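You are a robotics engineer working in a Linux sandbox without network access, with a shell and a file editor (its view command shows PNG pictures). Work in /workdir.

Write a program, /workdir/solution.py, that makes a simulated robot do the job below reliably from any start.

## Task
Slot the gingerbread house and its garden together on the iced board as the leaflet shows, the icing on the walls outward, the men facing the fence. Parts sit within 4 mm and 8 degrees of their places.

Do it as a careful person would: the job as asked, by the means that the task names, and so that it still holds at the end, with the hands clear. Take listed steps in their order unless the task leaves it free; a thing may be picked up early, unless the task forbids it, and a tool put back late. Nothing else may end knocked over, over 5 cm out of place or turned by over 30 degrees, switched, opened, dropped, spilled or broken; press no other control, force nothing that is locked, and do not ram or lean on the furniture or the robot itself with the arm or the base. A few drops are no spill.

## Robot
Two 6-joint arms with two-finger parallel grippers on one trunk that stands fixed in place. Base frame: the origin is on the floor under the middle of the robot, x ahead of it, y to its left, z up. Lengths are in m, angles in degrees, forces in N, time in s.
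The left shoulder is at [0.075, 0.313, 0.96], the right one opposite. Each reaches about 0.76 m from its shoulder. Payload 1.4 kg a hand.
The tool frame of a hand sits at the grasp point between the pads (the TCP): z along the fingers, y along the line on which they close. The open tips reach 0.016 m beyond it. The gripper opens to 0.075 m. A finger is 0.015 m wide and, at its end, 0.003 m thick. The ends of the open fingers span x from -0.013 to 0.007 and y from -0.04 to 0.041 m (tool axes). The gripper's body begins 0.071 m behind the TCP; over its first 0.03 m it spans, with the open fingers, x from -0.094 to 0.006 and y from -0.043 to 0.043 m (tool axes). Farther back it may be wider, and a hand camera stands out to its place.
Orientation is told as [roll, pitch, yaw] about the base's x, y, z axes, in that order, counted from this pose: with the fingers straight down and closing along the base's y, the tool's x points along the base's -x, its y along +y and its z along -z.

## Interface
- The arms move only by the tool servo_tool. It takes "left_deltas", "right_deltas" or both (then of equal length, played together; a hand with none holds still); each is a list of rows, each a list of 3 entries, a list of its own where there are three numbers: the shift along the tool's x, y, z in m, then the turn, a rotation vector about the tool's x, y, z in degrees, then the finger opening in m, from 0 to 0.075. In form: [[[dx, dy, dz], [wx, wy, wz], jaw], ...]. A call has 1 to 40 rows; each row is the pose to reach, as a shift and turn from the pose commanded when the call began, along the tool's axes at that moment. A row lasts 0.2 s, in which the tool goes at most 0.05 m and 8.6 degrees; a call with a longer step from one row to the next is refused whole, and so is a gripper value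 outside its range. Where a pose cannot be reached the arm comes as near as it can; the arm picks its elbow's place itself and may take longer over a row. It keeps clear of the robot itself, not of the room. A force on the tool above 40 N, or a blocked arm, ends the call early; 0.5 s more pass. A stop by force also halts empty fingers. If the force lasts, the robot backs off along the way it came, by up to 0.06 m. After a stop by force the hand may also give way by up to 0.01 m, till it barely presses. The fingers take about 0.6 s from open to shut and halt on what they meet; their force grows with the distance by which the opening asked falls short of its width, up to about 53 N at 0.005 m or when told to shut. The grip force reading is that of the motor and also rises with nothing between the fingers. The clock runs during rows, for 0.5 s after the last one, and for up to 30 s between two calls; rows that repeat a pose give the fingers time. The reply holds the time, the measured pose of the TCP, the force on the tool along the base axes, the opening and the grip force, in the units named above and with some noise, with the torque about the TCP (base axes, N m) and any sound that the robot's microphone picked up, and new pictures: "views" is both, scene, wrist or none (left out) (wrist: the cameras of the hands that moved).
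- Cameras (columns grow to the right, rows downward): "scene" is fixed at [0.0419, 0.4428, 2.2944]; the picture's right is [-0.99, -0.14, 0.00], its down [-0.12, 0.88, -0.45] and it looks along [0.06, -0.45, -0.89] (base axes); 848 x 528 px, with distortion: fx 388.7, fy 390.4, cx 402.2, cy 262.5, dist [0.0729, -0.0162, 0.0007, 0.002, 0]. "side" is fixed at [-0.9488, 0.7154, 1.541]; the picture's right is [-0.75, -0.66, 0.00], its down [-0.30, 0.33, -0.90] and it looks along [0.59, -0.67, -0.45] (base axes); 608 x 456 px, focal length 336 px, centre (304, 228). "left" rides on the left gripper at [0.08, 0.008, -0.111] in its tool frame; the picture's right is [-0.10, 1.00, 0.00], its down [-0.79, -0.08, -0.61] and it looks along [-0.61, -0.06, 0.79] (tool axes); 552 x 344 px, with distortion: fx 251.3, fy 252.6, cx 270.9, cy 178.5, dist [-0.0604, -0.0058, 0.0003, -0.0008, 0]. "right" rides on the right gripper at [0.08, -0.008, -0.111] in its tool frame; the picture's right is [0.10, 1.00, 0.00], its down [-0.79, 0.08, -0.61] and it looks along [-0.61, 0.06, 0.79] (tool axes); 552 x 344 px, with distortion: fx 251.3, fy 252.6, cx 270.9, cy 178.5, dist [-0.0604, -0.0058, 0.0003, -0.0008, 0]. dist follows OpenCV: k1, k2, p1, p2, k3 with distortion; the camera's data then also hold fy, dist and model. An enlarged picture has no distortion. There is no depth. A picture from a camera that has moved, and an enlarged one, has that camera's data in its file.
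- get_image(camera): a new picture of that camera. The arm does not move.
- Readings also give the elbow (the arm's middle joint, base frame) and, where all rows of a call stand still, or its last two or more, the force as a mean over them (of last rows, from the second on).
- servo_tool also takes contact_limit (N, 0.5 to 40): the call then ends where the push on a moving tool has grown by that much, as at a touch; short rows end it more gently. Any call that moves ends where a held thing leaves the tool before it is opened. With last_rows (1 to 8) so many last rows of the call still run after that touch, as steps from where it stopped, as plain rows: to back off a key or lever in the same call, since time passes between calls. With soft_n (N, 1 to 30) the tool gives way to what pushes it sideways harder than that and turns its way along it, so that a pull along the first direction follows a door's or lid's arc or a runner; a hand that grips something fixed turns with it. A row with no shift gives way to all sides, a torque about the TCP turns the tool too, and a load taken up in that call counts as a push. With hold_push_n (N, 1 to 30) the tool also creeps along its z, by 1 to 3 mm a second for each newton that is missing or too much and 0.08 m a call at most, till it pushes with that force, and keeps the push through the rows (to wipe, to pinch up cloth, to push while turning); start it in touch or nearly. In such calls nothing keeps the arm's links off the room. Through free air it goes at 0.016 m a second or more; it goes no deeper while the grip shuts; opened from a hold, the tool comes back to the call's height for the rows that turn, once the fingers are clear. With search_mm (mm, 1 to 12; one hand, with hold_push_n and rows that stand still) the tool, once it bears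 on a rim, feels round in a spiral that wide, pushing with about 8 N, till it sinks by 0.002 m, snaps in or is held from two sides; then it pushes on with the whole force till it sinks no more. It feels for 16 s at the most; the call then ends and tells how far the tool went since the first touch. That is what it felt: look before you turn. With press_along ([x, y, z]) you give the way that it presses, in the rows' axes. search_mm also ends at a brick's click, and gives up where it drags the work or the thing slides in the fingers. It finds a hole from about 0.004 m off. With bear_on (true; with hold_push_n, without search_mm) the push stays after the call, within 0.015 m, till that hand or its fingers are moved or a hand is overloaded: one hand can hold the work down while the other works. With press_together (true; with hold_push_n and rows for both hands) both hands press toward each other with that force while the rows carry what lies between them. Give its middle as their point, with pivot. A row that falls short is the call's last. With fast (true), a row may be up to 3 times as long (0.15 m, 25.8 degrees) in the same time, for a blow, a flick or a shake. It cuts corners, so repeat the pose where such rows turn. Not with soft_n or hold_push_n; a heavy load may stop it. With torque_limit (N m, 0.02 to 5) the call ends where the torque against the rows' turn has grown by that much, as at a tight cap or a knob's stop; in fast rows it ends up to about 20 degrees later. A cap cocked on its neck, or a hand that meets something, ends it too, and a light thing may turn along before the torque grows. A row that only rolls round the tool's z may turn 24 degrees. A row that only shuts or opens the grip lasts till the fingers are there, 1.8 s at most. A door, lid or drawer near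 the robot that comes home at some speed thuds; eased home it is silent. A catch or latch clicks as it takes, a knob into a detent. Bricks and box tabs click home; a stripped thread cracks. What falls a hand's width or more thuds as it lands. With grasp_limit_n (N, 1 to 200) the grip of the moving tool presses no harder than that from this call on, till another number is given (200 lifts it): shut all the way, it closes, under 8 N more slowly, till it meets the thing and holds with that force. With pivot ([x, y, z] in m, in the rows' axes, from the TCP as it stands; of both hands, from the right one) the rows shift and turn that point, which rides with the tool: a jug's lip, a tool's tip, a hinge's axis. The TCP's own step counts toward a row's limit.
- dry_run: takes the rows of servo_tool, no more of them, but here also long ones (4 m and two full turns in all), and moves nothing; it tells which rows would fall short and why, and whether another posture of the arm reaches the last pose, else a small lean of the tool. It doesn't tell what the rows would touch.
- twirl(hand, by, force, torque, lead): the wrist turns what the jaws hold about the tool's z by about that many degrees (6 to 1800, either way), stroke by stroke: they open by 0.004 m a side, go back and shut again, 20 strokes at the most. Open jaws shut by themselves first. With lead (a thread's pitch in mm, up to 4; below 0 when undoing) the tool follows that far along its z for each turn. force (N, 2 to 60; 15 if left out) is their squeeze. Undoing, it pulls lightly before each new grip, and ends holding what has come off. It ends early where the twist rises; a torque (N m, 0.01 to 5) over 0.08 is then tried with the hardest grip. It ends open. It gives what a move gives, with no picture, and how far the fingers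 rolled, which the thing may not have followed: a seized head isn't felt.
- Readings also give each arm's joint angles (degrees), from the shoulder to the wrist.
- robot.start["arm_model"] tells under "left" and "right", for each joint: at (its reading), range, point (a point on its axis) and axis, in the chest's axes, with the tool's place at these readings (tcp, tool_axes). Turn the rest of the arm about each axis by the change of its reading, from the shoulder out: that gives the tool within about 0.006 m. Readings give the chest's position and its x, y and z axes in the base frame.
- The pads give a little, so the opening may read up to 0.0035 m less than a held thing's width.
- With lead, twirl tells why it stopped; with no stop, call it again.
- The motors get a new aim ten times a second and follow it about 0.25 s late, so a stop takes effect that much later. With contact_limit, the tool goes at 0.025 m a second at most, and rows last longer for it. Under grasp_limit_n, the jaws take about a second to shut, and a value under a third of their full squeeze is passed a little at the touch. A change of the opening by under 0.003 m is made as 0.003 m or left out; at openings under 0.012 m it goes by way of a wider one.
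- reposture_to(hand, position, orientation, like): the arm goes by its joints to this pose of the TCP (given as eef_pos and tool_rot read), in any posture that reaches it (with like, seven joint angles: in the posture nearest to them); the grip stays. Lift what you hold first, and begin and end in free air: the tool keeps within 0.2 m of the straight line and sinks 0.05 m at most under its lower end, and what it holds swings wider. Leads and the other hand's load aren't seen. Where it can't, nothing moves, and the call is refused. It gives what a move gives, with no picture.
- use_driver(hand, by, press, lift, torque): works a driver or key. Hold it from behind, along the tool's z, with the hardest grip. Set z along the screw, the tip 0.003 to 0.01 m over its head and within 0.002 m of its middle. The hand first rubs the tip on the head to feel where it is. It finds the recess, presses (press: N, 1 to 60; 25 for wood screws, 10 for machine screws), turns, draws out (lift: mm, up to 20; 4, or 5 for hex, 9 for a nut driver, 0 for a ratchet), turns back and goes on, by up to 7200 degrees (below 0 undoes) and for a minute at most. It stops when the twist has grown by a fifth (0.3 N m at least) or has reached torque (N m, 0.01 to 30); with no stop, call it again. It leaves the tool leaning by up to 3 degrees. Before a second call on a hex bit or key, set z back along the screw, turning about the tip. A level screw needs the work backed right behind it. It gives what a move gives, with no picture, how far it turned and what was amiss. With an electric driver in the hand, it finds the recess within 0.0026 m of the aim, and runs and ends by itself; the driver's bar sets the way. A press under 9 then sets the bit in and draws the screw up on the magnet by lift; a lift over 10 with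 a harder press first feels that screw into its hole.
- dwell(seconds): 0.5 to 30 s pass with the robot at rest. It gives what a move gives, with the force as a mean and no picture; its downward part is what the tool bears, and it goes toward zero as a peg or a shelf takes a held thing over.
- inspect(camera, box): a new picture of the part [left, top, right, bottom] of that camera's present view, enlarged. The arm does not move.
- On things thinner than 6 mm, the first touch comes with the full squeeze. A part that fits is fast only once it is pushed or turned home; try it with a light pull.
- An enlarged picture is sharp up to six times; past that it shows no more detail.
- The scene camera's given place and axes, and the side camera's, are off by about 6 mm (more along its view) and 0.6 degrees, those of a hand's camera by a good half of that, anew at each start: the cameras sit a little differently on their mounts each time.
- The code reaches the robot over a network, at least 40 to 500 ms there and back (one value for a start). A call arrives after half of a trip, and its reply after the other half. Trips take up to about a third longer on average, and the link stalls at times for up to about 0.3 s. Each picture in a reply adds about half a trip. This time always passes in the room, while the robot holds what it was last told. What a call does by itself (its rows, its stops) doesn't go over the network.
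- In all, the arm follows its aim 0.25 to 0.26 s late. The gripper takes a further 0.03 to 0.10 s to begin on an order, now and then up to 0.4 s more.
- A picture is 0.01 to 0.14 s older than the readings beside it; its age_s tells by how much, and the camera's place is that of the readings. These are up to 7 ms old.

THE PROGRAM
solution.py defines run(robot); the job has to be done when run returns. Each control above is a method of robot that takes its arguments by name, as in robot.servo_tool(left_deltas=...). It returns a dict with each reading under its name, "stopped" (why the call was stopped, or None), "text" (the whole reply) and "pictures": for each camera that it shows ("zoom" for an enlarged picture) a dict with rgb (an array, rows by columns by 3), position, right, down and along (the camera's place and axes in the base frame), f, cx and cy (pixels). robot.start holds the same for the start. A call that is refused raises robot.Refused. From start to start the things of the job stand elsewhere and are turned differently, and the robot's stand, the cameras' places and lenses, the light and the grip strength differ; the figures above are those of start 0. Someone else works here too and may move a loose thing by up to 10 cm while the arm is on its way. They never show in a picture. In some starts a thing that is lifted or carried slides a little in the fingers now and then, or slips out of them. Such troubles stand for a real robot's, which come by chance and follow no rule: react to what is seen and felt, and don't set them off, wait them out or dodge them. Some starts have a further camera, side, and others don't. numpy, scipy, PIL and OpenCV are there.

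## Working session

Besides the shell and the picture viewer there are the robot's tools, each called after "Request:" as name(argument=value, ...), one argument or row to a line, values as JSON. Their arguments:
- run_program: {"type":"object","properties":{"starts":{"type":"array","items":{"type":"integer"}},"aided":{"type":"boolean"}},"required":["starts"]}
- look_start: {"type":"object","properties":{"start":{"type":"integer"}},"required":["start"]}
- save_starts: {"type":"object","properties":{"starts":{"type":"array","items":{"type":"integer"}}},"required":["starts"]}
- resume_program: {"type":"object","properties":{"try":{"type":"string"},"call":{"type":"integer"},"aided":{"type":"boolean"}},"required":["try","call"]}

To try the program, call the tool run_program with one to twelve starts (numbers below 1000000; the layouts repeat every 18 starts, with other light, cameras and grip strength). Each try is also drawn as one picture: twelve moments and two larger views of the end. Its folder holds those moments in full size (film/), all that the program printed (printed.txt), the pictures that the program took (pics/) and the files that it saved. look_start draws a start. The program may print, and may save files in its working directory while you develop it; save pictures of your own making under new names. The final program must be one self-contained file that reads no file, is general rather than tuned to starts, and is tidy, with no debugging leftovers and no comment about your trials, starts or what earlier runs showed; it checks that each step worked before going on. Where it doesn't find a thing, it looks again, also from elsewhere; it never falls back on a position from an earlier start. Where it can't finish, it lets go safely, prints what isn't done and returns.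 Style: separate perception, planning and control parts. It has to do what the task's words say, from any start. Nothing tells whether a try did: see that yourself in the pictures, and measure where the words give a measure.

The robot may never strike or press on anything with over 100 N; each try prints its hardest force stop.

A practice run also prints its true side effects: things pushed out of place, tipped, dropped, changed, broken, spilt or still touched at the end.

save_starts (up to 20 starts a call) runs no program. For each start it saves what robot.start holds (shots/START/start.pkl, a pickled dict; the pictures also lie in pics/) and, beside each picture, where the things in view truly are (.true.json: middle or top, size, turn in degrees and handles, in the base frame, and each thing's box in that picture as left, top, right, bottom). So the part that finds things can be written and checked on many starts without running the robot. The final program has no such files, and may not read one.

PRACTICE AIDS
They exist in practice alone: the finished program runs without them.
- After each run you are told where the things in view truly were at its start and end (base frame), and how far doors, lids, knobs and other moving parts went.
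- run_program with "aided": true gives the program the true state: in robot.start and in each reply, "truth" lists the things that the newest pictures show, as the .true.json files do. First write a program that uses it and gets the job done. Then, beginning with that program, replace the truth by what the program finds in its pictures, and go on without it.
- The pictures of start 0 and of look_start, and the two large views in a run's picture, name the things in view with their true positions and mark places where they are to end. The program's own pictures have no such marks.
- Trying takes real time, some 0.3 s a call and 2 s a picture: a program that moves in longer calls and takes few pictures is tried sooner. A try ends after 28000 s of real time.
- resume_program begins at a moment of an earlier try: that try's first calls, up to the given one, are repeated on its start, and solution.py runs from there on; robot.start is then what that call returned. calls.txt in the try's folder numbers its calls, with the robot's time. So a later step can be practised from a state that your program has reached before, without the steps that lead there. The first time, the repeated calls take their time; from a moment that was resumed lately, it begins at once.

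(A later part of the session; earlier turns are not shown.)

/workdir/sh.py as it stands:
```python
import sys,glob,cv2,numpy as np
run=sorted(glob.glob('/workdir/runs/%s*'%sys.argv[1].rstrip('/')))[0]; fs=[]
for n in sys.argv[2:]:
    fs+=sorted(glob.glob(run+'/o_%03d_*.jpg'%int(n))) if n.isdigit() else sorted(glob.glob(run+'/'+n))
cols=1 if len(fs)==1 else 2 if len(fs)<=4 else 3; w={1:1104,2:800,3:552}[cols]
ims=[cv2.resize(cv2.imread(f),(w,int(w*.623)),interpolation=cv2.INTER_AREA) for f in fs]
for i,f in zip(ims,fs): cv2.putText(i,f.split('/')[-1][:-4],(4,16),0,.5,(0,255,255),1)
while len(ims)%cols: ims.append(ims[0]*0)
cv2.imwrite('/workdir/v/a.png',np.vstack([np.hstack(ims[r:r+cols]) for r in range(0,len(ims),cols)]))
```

View /workdir/runs/037_start407/film.png

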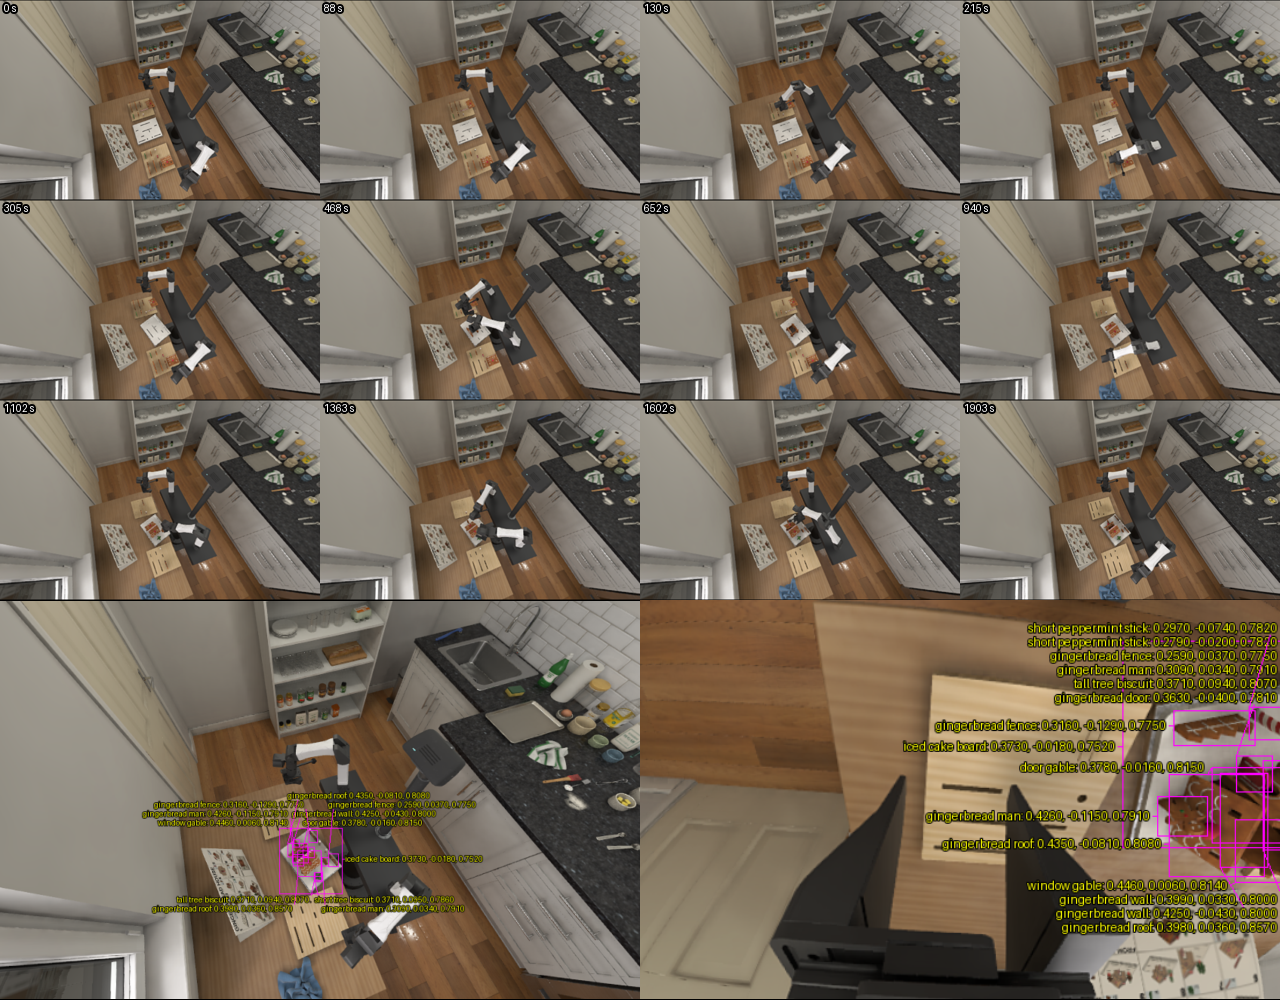

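```bash
cd /workdir && grep -n -E 'roof|ridge' runs/037_start407/log.txt | grep -v -E '(choose_view|track) ' | cut -c1-175 | head -90
```

```text
11:   33  > find left roof
14:   40    refit_loose left left roof True 0.51,0.62,0.44,0.39,0.35,0.51,0.52,0.26,0.45,0.31,0.54,0.49,0.30,0.24,0.31,0.62,0.63,0.30,0.41,0.31,0.54,0.53,0.65,0.29,0.57,0.57,0
15:   40   find_loose left left roof True  0.370 0.327 -90.7 z0.761 #6 (20.4s)
16:   40  find left roof done (20.9s)
17:   40  > find right roof
20:   68    refit_loose right right roof True 0.66,0.61,0.31,0.22,0.22,0.65,0.32,0.23,0.29,0.48,0.66,0.33,0.31,0.40,0.26,0.65,0.56,0.31,0.21,0.23,0.65,0.41,0.25,0.23,0.36,0.86
21:   68   find_loose right right roof True  0.319 -0.333 8.2 z0.760 #8 (19.8s)
24:   93   refit_loose right right roof True 0.94 mid [ 320.7 -334.8  770.9] yaw 8 up [ -0.    0.2 100. ] #9 
25:   93  find right roof done (21.2s)
26:   93  > find ridge stick
29:   97    refit_loose right ridge stick True 0.76,0.76,0.73,0.60,0.13,0.81,0.76,0.79,0.62,0.17,0.91,0.91,0.90,0.88,0.88,0.88 mid [ 421.1 -282.5  765.4] yaw 2 up [  0.   0. 1
30:   97   find_loose right ridge stick True  0.421 -0.283 2.0 z0.765 #11 (4.2s)
33:  106   refit_loose right ridge stick True 0.87,0.87 mid [ 419.4 -282.9  766.2] yaw 2 up [ -0.  -0. 100.] #12 
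34:  106  find ridge stick done (5.7s)
37:  106   > carry ridge stick right rack
38:  106    > grasp ridge stick
39:  106     > grasp ridge stick
42:  116      refit_loose right ridge stick True 0.91,0.92 mid [ 420.7 -283.   763.8] yaw 2 up [ -0.1   0.  100. ] #13 
48:  142     align right left ridge stick board True 0.88 hold [0.1 0.0 -0.9 -0.1 0.1 0.0]  #14 #15 
50:  152     align right ridge stick right rack True 0.34 hold [0.1 -0.0 -0.9 -0.1 0.1 0.0]  #16  
61:  165   carry ridge stick right rack done (5.0s)
315:  733  > advance left roof
316:  733   > carry left roof board
317:  733    > grasp left roof
318:  733     > grasp left roof
321:  740      refit_loose left left roof True 1.00 mid [316.7 332.5 768.4] yaw -89 up [ -0.2  -0.1 100. ] #49 
327:  764     align left right left roof board True 0.88 hold [-0.7 0.2 1.6 0.5 -0.0 -0.2] [-0.6 -0.4 -0.0 -1.2 -0.1 -0.0] [0.6 0.1 -0.3 0.5 0.4 0.7] #50 #51 
329:  774     align left left roof board True 0.89 hold [-1.0 0.2 1.2 0.7 -0.5 -0.7] [-0.6 -0.4 -0.0 -1.2 -0.1 -0.0] [0.6 0.1 -0.3 0.5 0.4 0.7] #52  
340:  785    align left left roof board True 0.93 hold [-0.8 -0.1 1.3 -0.6 0.9 -0.2] [-0.6 -0.4 -0.0 -1.2 -0.1 -0.0] [0.6 0.1 -0.3 0.5 0.4 0.7] #53  
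345:  792   carry left roof board done (1.6s)
348:  795   examine left left roof 0.98 [0.6 0.4 -0.2 0.5 0.3 -0.3] sits #54 
349:  795  advance left roof checked (2.3s)
350:  795  > advance right roof
351:  795   > carry right roof board
352:  795    > grasp right roof
353:  795     > grasp right roof
356:  804      refit_loose right right roof True 0.94 mid [ 276.8 -343.5  768.3] yaw 7 up [ -0.   0. 100.] #55 
362:  829     align right left right roof board True 0.85 hold [-0.0 0.1 -0.1 0.2 0.1 0.1] [0.8 0.5 -0.1 0.2 0.1 -0.2] #56 #57 
373:  841    align right left right roof board True 0.80 hold [0.0 -0.1 -0.3 0.3 0.1 0.4] [1.0 0.3 0.0 0.2 0.2 -0.2] #58 #59 
377:  847   carry right roof board done (2.0s)
379:  847   examine left left roof 0.94 [0.9 0.1 0.6 0.2 -0.0 -0.3] sits #60 
380:  847   examine left right roof 0.88 [0.4 -0.1 0.3 0.3 0.0 -0.6] sits #61 
381:  847  advance right roof checked (2.7s)
382:  847  > advance ridge stick
383:  847   > carry ridge stick board
384:  847    > grasp ridge stick
385:  847     > grasp ridge stick
388:  858      refit_loose right ridge stick True 0.94,0.94 mid [ 324.9 -251.   763. ] yaw -2 up [ -0.  -0. 100.] #62 
395:  883     align right left ridge stick board True 0.88 hold [1.9 -0.1 -0.2 0.1 -0.1 0.1] [0.7 0.3 0.4 0.2 -0.0 -0.2] [0.7 -0.0 0.4 0.2 0.1 -0.7] #64 #65 (2.5s)
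408:  902   carry ridge stick board done (4.6s)
410:  902   examine left left roof 0.88 [-0.2 0.0 -0.1 -0.3 -0.5 -0.2] sits #66 
411:  902   examine left right roof 0.43 [-0.0 0.3 0.6 0.2 -0.0 -0.3] sits #67 
412:  902   examine left ridge stick 0.91 [0.8 0.1 -0.1 -0.0 0.2 0.1] sits #68 
413:  902  advance ridge stick checked (5.7s)
414:  902  > advance right roof
417:  915   examine right right roof 0.90 [1.3 -0.5 0.4 0.2 0.2 -0.3] sits #69 
418:  915  advance right roof checked (1.1s)
726: 1549   examine left left roof 0.87 [1.6 -0.5 -0.6 0.4 0.2 -0.1] sits #112 
727: 1549   examine left right roof 0.66 [0.5 0.3 -0.2 -0.1 -0.0 -0.2] sits #113 
728: 1549   examine left ridge stick 0.98 [0.9 0.7 0.7 0.0 -1.1 0.5] sits #114 
741: 1569   examine right right roof 0.62 [0.6 -0.0 0.6 -0.0 -0.0 -0.0] sits #125 
745: 1569  review  ['door', 'right roof', 'short tree', 'left man', 'right man'] (8.6s)
775: 1645  > advance right roof
779: 1657   examine right right roof 0.37 [1.3 -0.5 0.4 0.2 0.2 -0.3] sits #136 
783: 1664   examine right right roof 0.41 [0.2 -1.0 0.3 1.0 0.1 -0.0] sits #138 
787: 1672   examine right right roof 0.42 [0.6 -1.6 -2.2 0.2 -1.2 -0.2] sits #140 
788: 1672  advance right roof checked (12.3s)
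810: 1714   examine left left roof 0.88 [1.7 0.1 0.3 0.2 0.1 -0.2] sits #147 
811: 1714   examine left right roof 0.20 [0.6 -1.6 -2.2 0.2 -1.2 -0.2] sits #148 
812: 1714   examine left ridge stick 0.91 [2.2 1.8 -0.3 0.0 -0.5 0.0] sits #149 
825: 1736   examine right right roof 0.36 [0.6 -1.6 -2.2 0.2 -1.2 -0.2] sits #160 
831: 1736  review  ['door', 'right roof', 'short tree', 'left man', 'right man', 'left fence', 'left post'] (12.0s)
837: 1754  > advance right roof
841: 1765   examine right right roof 0.50 [0.2 -1.8 -2.1 -0.3 -0.6 0.0] sits #168 
845: 1773   examine right right roof 0.45 [0.2 -1.6 -2.0 0.9 0.2 -0.2] sits #170 
849: 1780   examine right right roof 0.42 [-0.2 -1.0 -0.8 0.9 0.7 -0.3] sits #172 (0.6s)
850: 1780  advance right roof checked (12.7s)
```

```bash
cd /workdir && python sh.py 037_start407 168 170 172 176
```

```text
(no output)
```

View /workdir/v/a.png

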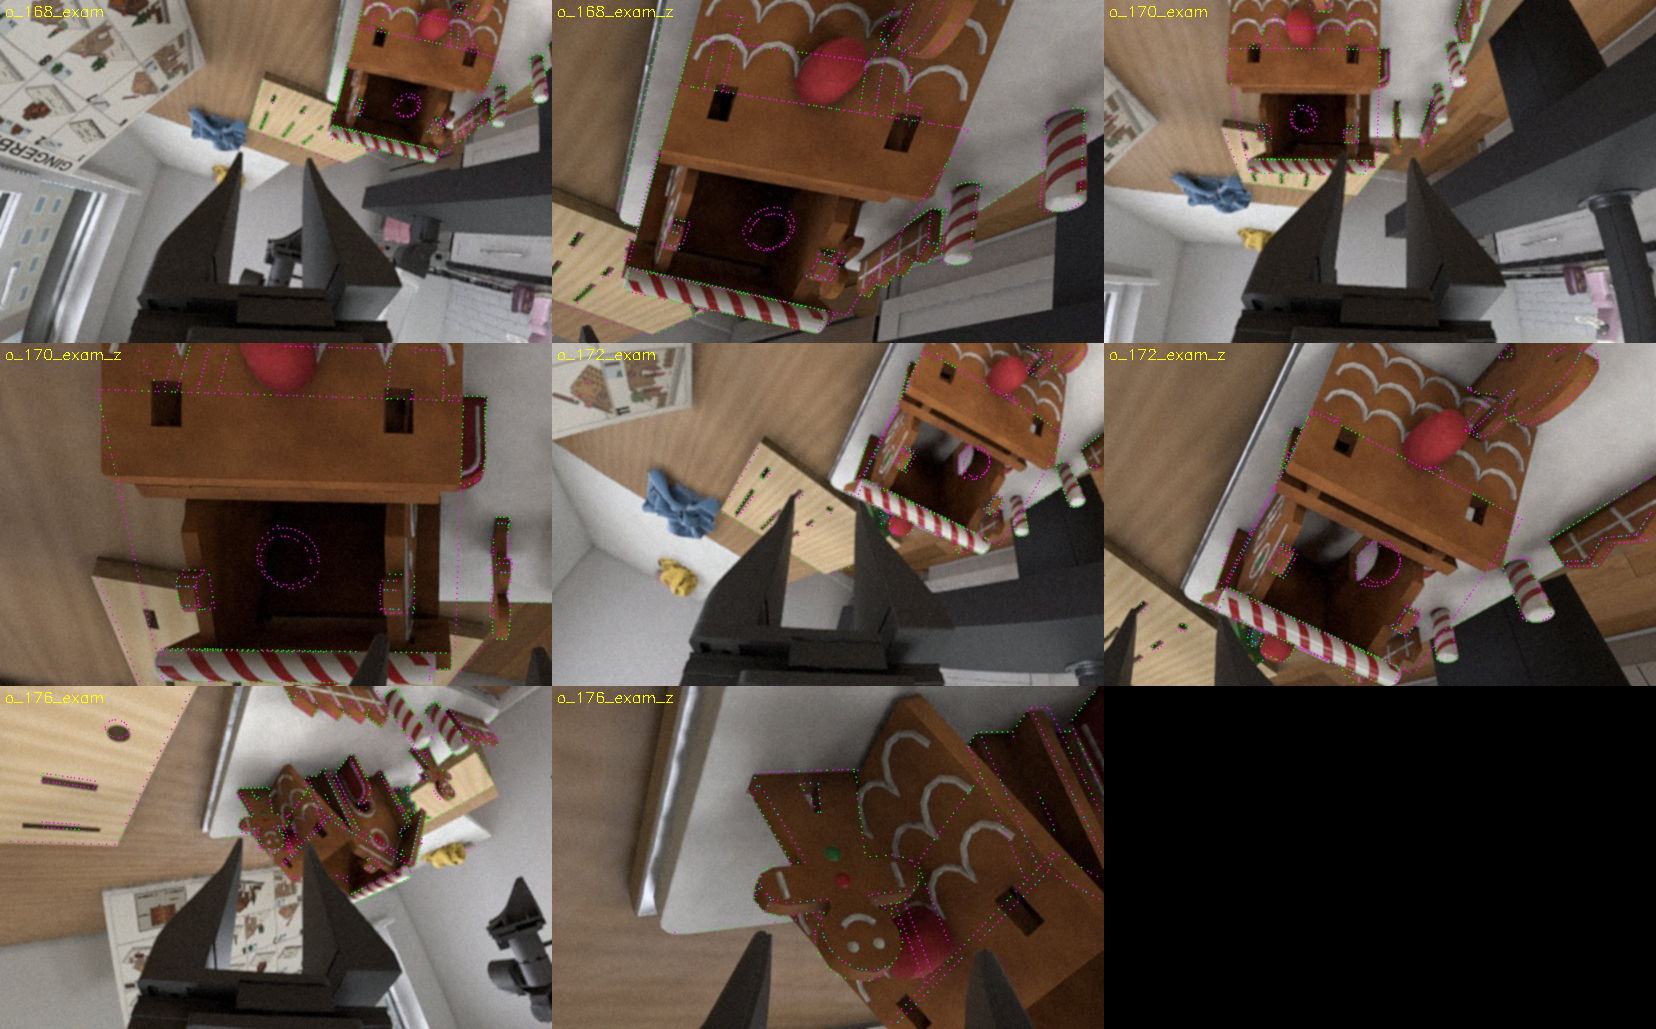

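```bash
cd /workdir && awk '$1>=1380 && $1<=1760' runs/037_start407/log.txt | grep -v -E '^ *[0-9]+ +(choose_view|line|track|set_jaw|> grasp|carry) ' | cut -c1-175
```

```text
 1381      push  [-0.6 -2.2 5.1 -0.6 -0.1 0.0] 
 1381     enter  True corner [-0.6 -2.2  5.1] aim [0. 0.] 
 1382     push  [-0.3 -0.6 0.6 -0.3 -0.2 0.3] 
 1382    work_home  True 
 1382     set_straight  [-0.5 0.5 -0.0 -0.3 0.2 -0.3] 
 1384     set_straight  [-0.6 0.3 -0.0 -0.3 0.2 -0.3] 
 1394   examine right right fence 0.86 [-0.2 -0.0 0.2 -0.1 0.1 -0.2] sits #101 
 1394  advance right fence checked (2.7s)
 1394  > advance left post
 1394   > carry left post board
 1394       grip left std score 15.4 lean 0 open 36 ()
 1403      refit_seated left left post True 0.67 [-0.0 0.0 -0.0 -0.6 -0.1 0.0]  
 1417      shut  10.9 
 1428     align left right left post board True 0.49 hold [-0.1 0.0 0.3 -0.2 0.2 -0.0]  #102 #103 (0.9s)
 1440     align left left post board True 0.55 hold [-0.1 -0.1 0.4 -0.1 0.2 -0.0]  #104  
 1440    > work_home 
 1446      push  [-1.7 -1.0 10.8 0.3 -0.1 0.1] 
 1446     enter  False corner [-1.7 -1.  10.7] aim [0. 0.] 
 1448     push  [-0.7 0.0 10.7 -0.1 0.0 0.3] 
 1449     push  [-1.0 -1.2 9.3 -0.2 0.1 0.3] 
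 1451     push  [-0.3 -1.6 6.4 -0.4 0.0 0.1] 
 1453     push  [-0.1 -1.5 4.6 -0.3 -0.0 -0.1] 
 1455     push  [-0.1 -1.8 -0.9 -0.5 -0.0 -0.0] 
 1455    work_home  True 
 1456     set_straight  [0.9 -0.4 -0.0 0.1 0.2 0.0] 
 1466   examine left left post 0.94 [-0.3 -0.3 0.5 0.5 -1.1 0.0] sits #105 
 1466  advance left post checked (3.3s)
 1466  > advance right post
 1466   > carry right post board
 1466       grip right std score 15.6 lean 0 open 36 ()
 1476      refit_seated right right post True 0.65 [-0.0 0.0 -0.1 -0.5 -0.3 0.0]  
 1488      shut  10.9 
 1499       find left board False 0.80,0.80,0.79,0.78,0.24,0.38,0.17,0.22,0.30 0.372 -0.018 -71.6 [ 0.4 -0.1  0.4 -0.   1.2 -1. ] #106 (2.1s)
 1499     align right left right post board True 0.76 hold [-1.0 0.3 -1.1 -0.4 0.2 -0.0]  #107 #108 (3.5s)
 1513     align right right post board True 0.52 hold [-1.0 0.2 -1.1 -0.3 0.2 -0.0]  #109  
 1513    > work_home 
 1517     push  [-3.0 0.3 19.0 -0.0 13.9 -0.1] 
 1521      push  [0.6 0.7 11.6 0.1 0.3 0.3] 
 1521     enter  False corner [ 0.6  0.8 11.5] aim [0. 0.] 
 1523     push  [-0.1 1.0 11.4 0.1 0.1 -0.1] 
 1524     push  [-0.1 0.9 11.3 0.1 0.0 -0.1] 
 1526     push  [1.1 -0.6 8.1 -0.3 -0.3 -0.1] 
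 1528     push  [1.1 -0.4 6.5 -0.1 -0.3 -0.1] 
 1530     push  [1.0 -0.9 1.4 -0.2 -0.4 0.0] 
 1530    work_home  True 
 1530     set_straight  [-0.9 -0.9 0.0 0.2 -0.4 -0.0] 
 1538   examine right right post 0.89 [0.4 -0.0 0.3 -0.0 0.7 0.0] sits #110 
 1538  advance right post checked (6.9s)
 1538  > review 
 1549   examine left door 0.71 [-0.5 -1.0 -0.0 1.5 -0.6 -0.2] sits #111 
 1549   examine left left roof 0.87 [1.6 -0.5 -0.6 0.4 0.2 -0.1] sits #112 
 1549   examine left right roof 0.66 [0.5 0.3 -0.2 -0.1 -0.0 -0.2] sits #113 
 1549   examine left ridge stick 0.98 [0.9 0.7 0.7 0.0 -1.1 0.5] sits #114 
 1549   examine left short tree 0.54 [0.2 0.4 -0.3 0.6 -0.5 -0.4] sits #115 
 1549   examine left tall tree 0.87 [-0.7 -0.7 -0.5 0.4 -0.5 1.0] sits #116 
 1549   examine left left man 0.62 [-0.0 0.6 0.9 -0.1 0.1 -0.1] sits #117 
 1549   examine left right man 0.57 [0.2 0.0 0.1 -0.3 -0.0 0.1] sits #118 
 1549   examine left left fence 0.81 [-1.0 -1.1 -0.5 0.6 -0.6 -0.1] sits #119 
 1549   examine left right fence 0.82 [-0.9 0.1 -1.6 -0.1 -0.2 -0.4] sits #120 
 1549   examine left left post 0.89 [-1.3 -0.8 -0.1 0.9 -1.1 -0.0] sits #121 
 1549   examine left right post 0.87 [-0.5 0.4 -0.1 0.4 -0.5 0.0] sits #122 
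 1569    find right board False 0.73,0.72,0.75,0.80,0.82,0.40,0.80 0.372 -0.018 -71.5 [-0.2 -0.1  0.5  0.4  0.4  1.1] #123 (1.4s)
 1569   examine right door 0.33 [-0.2 0.7 -0.0 -1.7 -0.2 -0.0] sits #124 
 1569   examine right right roof 0.62 [0.6 -0.0 0.6 -0.0 -0.0 -0.0] sits #125 
 1569   examine right short tree 0.59 [0.1 -0.0 0.1 0.7 0.2 0.0] sits #126 
 1569   examine right left man 0.61 [0.1 0.1 0.7 -0.0 0.1 0.1] sits #127 
 1569   examine right right man 0.46 [0.4 -0.0 0.6 -0.0 0.5 0.4] sits #128 
 1569  review  ['door', 'right roof', 'short tree', 'left man', 'right man'] (8.6s)
 1569  > advance door
 1586   examine left door 0.90 [-0.4 0.6 -0.7 -3.8 -0.5 0.0] OFF #129 
 1591   examine left door 0.60 [-0.9 -0.2 -0.1 -0.5 -0.4 0.3] sits #130 
 1591   > straighten door
 1591       grip left std score 11.8 lean 10 open 31 (False,)
 1602       find left board False 0.79,0.78,0.79,0.79,0.17,0.17,0.19,0.26,0.08 0.372 -0.017 -71.5 [ 0.3 -0.1  0.4 -0.   1.2 -1. ] #131 (2.3s)
 1602      refit_seated left door False 0.00 [-0.1 -1.2 -0.7 -3.8 -0.5 0.0] #132 
 1614      examine left door 0.85 [-0.4 0.5 -0.4 -1.1 -0.4 0.1] sits #133 
 1633     set_straight  [-0.1 -0.6 -0.0 0.2 -0.2 -0.0] 
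 1638   straighten door done (11.8s)
 1638  advance door open (14.0s)
 1638  > advance door
 1645   examine left door 0.91 [-0.4 0.6 -0.6 -1.7 -0.1 0.1] sits #134 
 1645  advance door checked (2.5s)
 1645  > advance right roof
 1657    find right board False 0.73,0.73,0.74,0.72,0.74,0.27,0.15,0.35,0.22 0.372 -0.017 -71.5 [-0.2 -0.   0.5  0.4  0.4  1.1] #135 (2.1s)
 1657   examine right right roof 0.37 [1.3 -0.5 0.4 0.2 0.2 -0.3] sits #136 
 1664    find right board False 0.74,0.73,0.72,0.72,0.61,0.22,0.21,0.37,0.27 0.372 -0.017 -71.5 [-0.2 -0.   0.5  0.4  0.4  1.1] #137 (2.2s)
 1664   examine right right roof 0.41 [0.2 -1.0 0.3 1.0 0.1 -0.0] sits #138 
 1672    find right board False 0.68,0.68,0.65,0.51,0.38,0.21,0.24,0.25,0.34 0.372 -0.018 -71.5 [-0.2 -0.   0.5  0.4  0.4  1.1] #139 (2.2s)
 1672   examine right right roof 0.42 [0.6 -1.6 -2.2 0.2 -1.2 -0.2] sits #140 
 1672  advance right roof checked (12.3s)
 1672  > advance short tree
 1687   examine left short tree 0.78 [-0.1 0.7 -0.5 -1.1 -0.1 0.6] sits #141 
 1687  advance short tree checked (1.1s)
 1687  > advance left man
 1691   examine left left man 0.70 [-0.1 0.7 0.8 -0.1 0.2 -0.2] sits #142 
 1691  advance left man checked (1.1s)
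 1691  > advance right man
 1702    find right board False 0.75,0.79,0.79,0.80,0.79,0.30,0.26,0.21,0.16 0.372 -0.018 -71.5 [-0.2 -0.   0.5  0.4  0.4  1.1] #143 (2.2s)
 1702   examine right right man 0.66 [0.2 0.9 0.5 -0.9 -0.0 -0.3] sits #144 
 1702  advance right man checked (4.0s)
 1702  > review 
 1714    find left board False 0.76,0.76,0.74,0.74,0.72,0.25,0.14,0.74,0.14 0.372 -0.018 -71.5 [ 0.4 -0.   0.4 -0.   1.2 -1. ] #145 (2.1s)
 1714   examine left door 0.44 [0.5 -4.1 -0.5 11.4 0.4 0.1] OFF #146 
 1714   examine left left roof 0.88 [1.7 0.1 0.3 0.2 0.1 -0.2] sits #147 
 1714   examine left right roof 0.20 [0.6 -1.6 -2.2 0.2 -1.2 -0.2] sits #148 
 1714   examine left ridge stick 0.91 [2.2 1.8 -0.3 0.0 -0.5 0.0] sits #149 
 1714   examine left short tree 0.50 [-0.5 -0.4 0.1 0.9 -0.5 -0.3] sits #150 
 1714   examine left tall tree 0.85 [-1.6 -0.2 -0.4 0.2 -1.4 0.2] sits #151 
 1714   examine left left man 0.67 [-1.0 -0.8 5.7 0.2 -1.0 -0.1] OFF #152 
 1714   examine left right man 0.48 [0.2 -3.7 -0.2 6.3 0.2 -0.0] OFF #153 
 1714   examine left left fence 0.58 [-1.4 -0.4 -0.2 0.0 -1.2 0.1] sits #154 
 1714   examine left right fence 0.80 [-1.3 0.0 -2.3 -0.0 -0.2 -0.3] sits #155 
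 1714   examine left left post 0.66 [-0.7 -0.6 -0.2 0.7 -1.2 -0.0] sits #156 
 1714   examine left right post 0.73 [-0.9 0.0 -0.3 -0.5 -1.1 -0.0] sits #157 
 1736    find right board False 0.70,0.77,0.79,0.79,0.81,0.18,0.19 0.372 -0.018 -71.5 [-0.2 -0.   0.4  0.4  0.4  1.1] #158 (1.5s)
 1736   examine right door 0.68 [0.2 -0.5 -0.0 0.7 0.1 0.1] sits #159 
 1736   examine right right roof 0.36 [0.6 -1.6 -2.2 0.2 -1.2 -0.2] sits #160 
 1736   examine right short tree 0.63 [0.1 -0.7 -0.7 0.8 -0.2 0.2] sits #161 
 1736   examine right left man 0.63 [-0.1 -0.5 0.2 -0.1 0.2 0.1] sits #162 
 1736   examine right right man 0.55 [-0.2 -0.3 0.6 0.0 -0.3 -0.1] sits #163 
 1736   examine right left fence 0.49 [-0.1 -0.8 0.1 0.4 -0.1 0.2] sits #164 
 1736   examine right left post 0.88 [0.5 0.4 5.8 -0.8 0.6 -0.0] OFF #165 
 1736  review  ['door', 'right roof', 'short tree', 'left man', 'right man', 'left fence', 'left post'] (12.0s)
 1736  > advance door
 1754   examine left door 0.87 [-0.7 0.4 -0.2 -1.0 -0.2 0.3] sits #166 
 1754  advance door checked (1.2s)
 1754  > advance right roof
```

```bash
cd /workdir && ls runs/037_start407/ | grep -E 'o_(069|11[0-3]|12[3-5]|129|13[0-6])' | tr '\n' ' '; python sh.py 037_start407 69 113 125 129 130 133 134 136
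```

```text
o_069_exam.jpg o_069_exam_z.jpg o_110_exam.jpg o_110_exam_z.jpg o_111_exam.jpg o_111_exam_z.jpg o_112_exam.jpg o_112_exam_z.jpg o_113_exam.jpg o_113_exam_z.jpg o_123_find.jpg o_124_exam.jpg o_124_exam_z.jpg o_125_exam.jpg o_125_exam_z.jpg o_129_exam.jpg o_129_exam_z.jpg o_130_exam.jpg o_130_exam_z.jpg o_131_find.jpg o_132_refit.jpg o_133_exam.jpg o_133_exam_z.jpg o_134_exam.jpg o_134_exam_z.jpg o_135_find.jpg o_136_exam.jpg o_136_exam_z.jpg 
```

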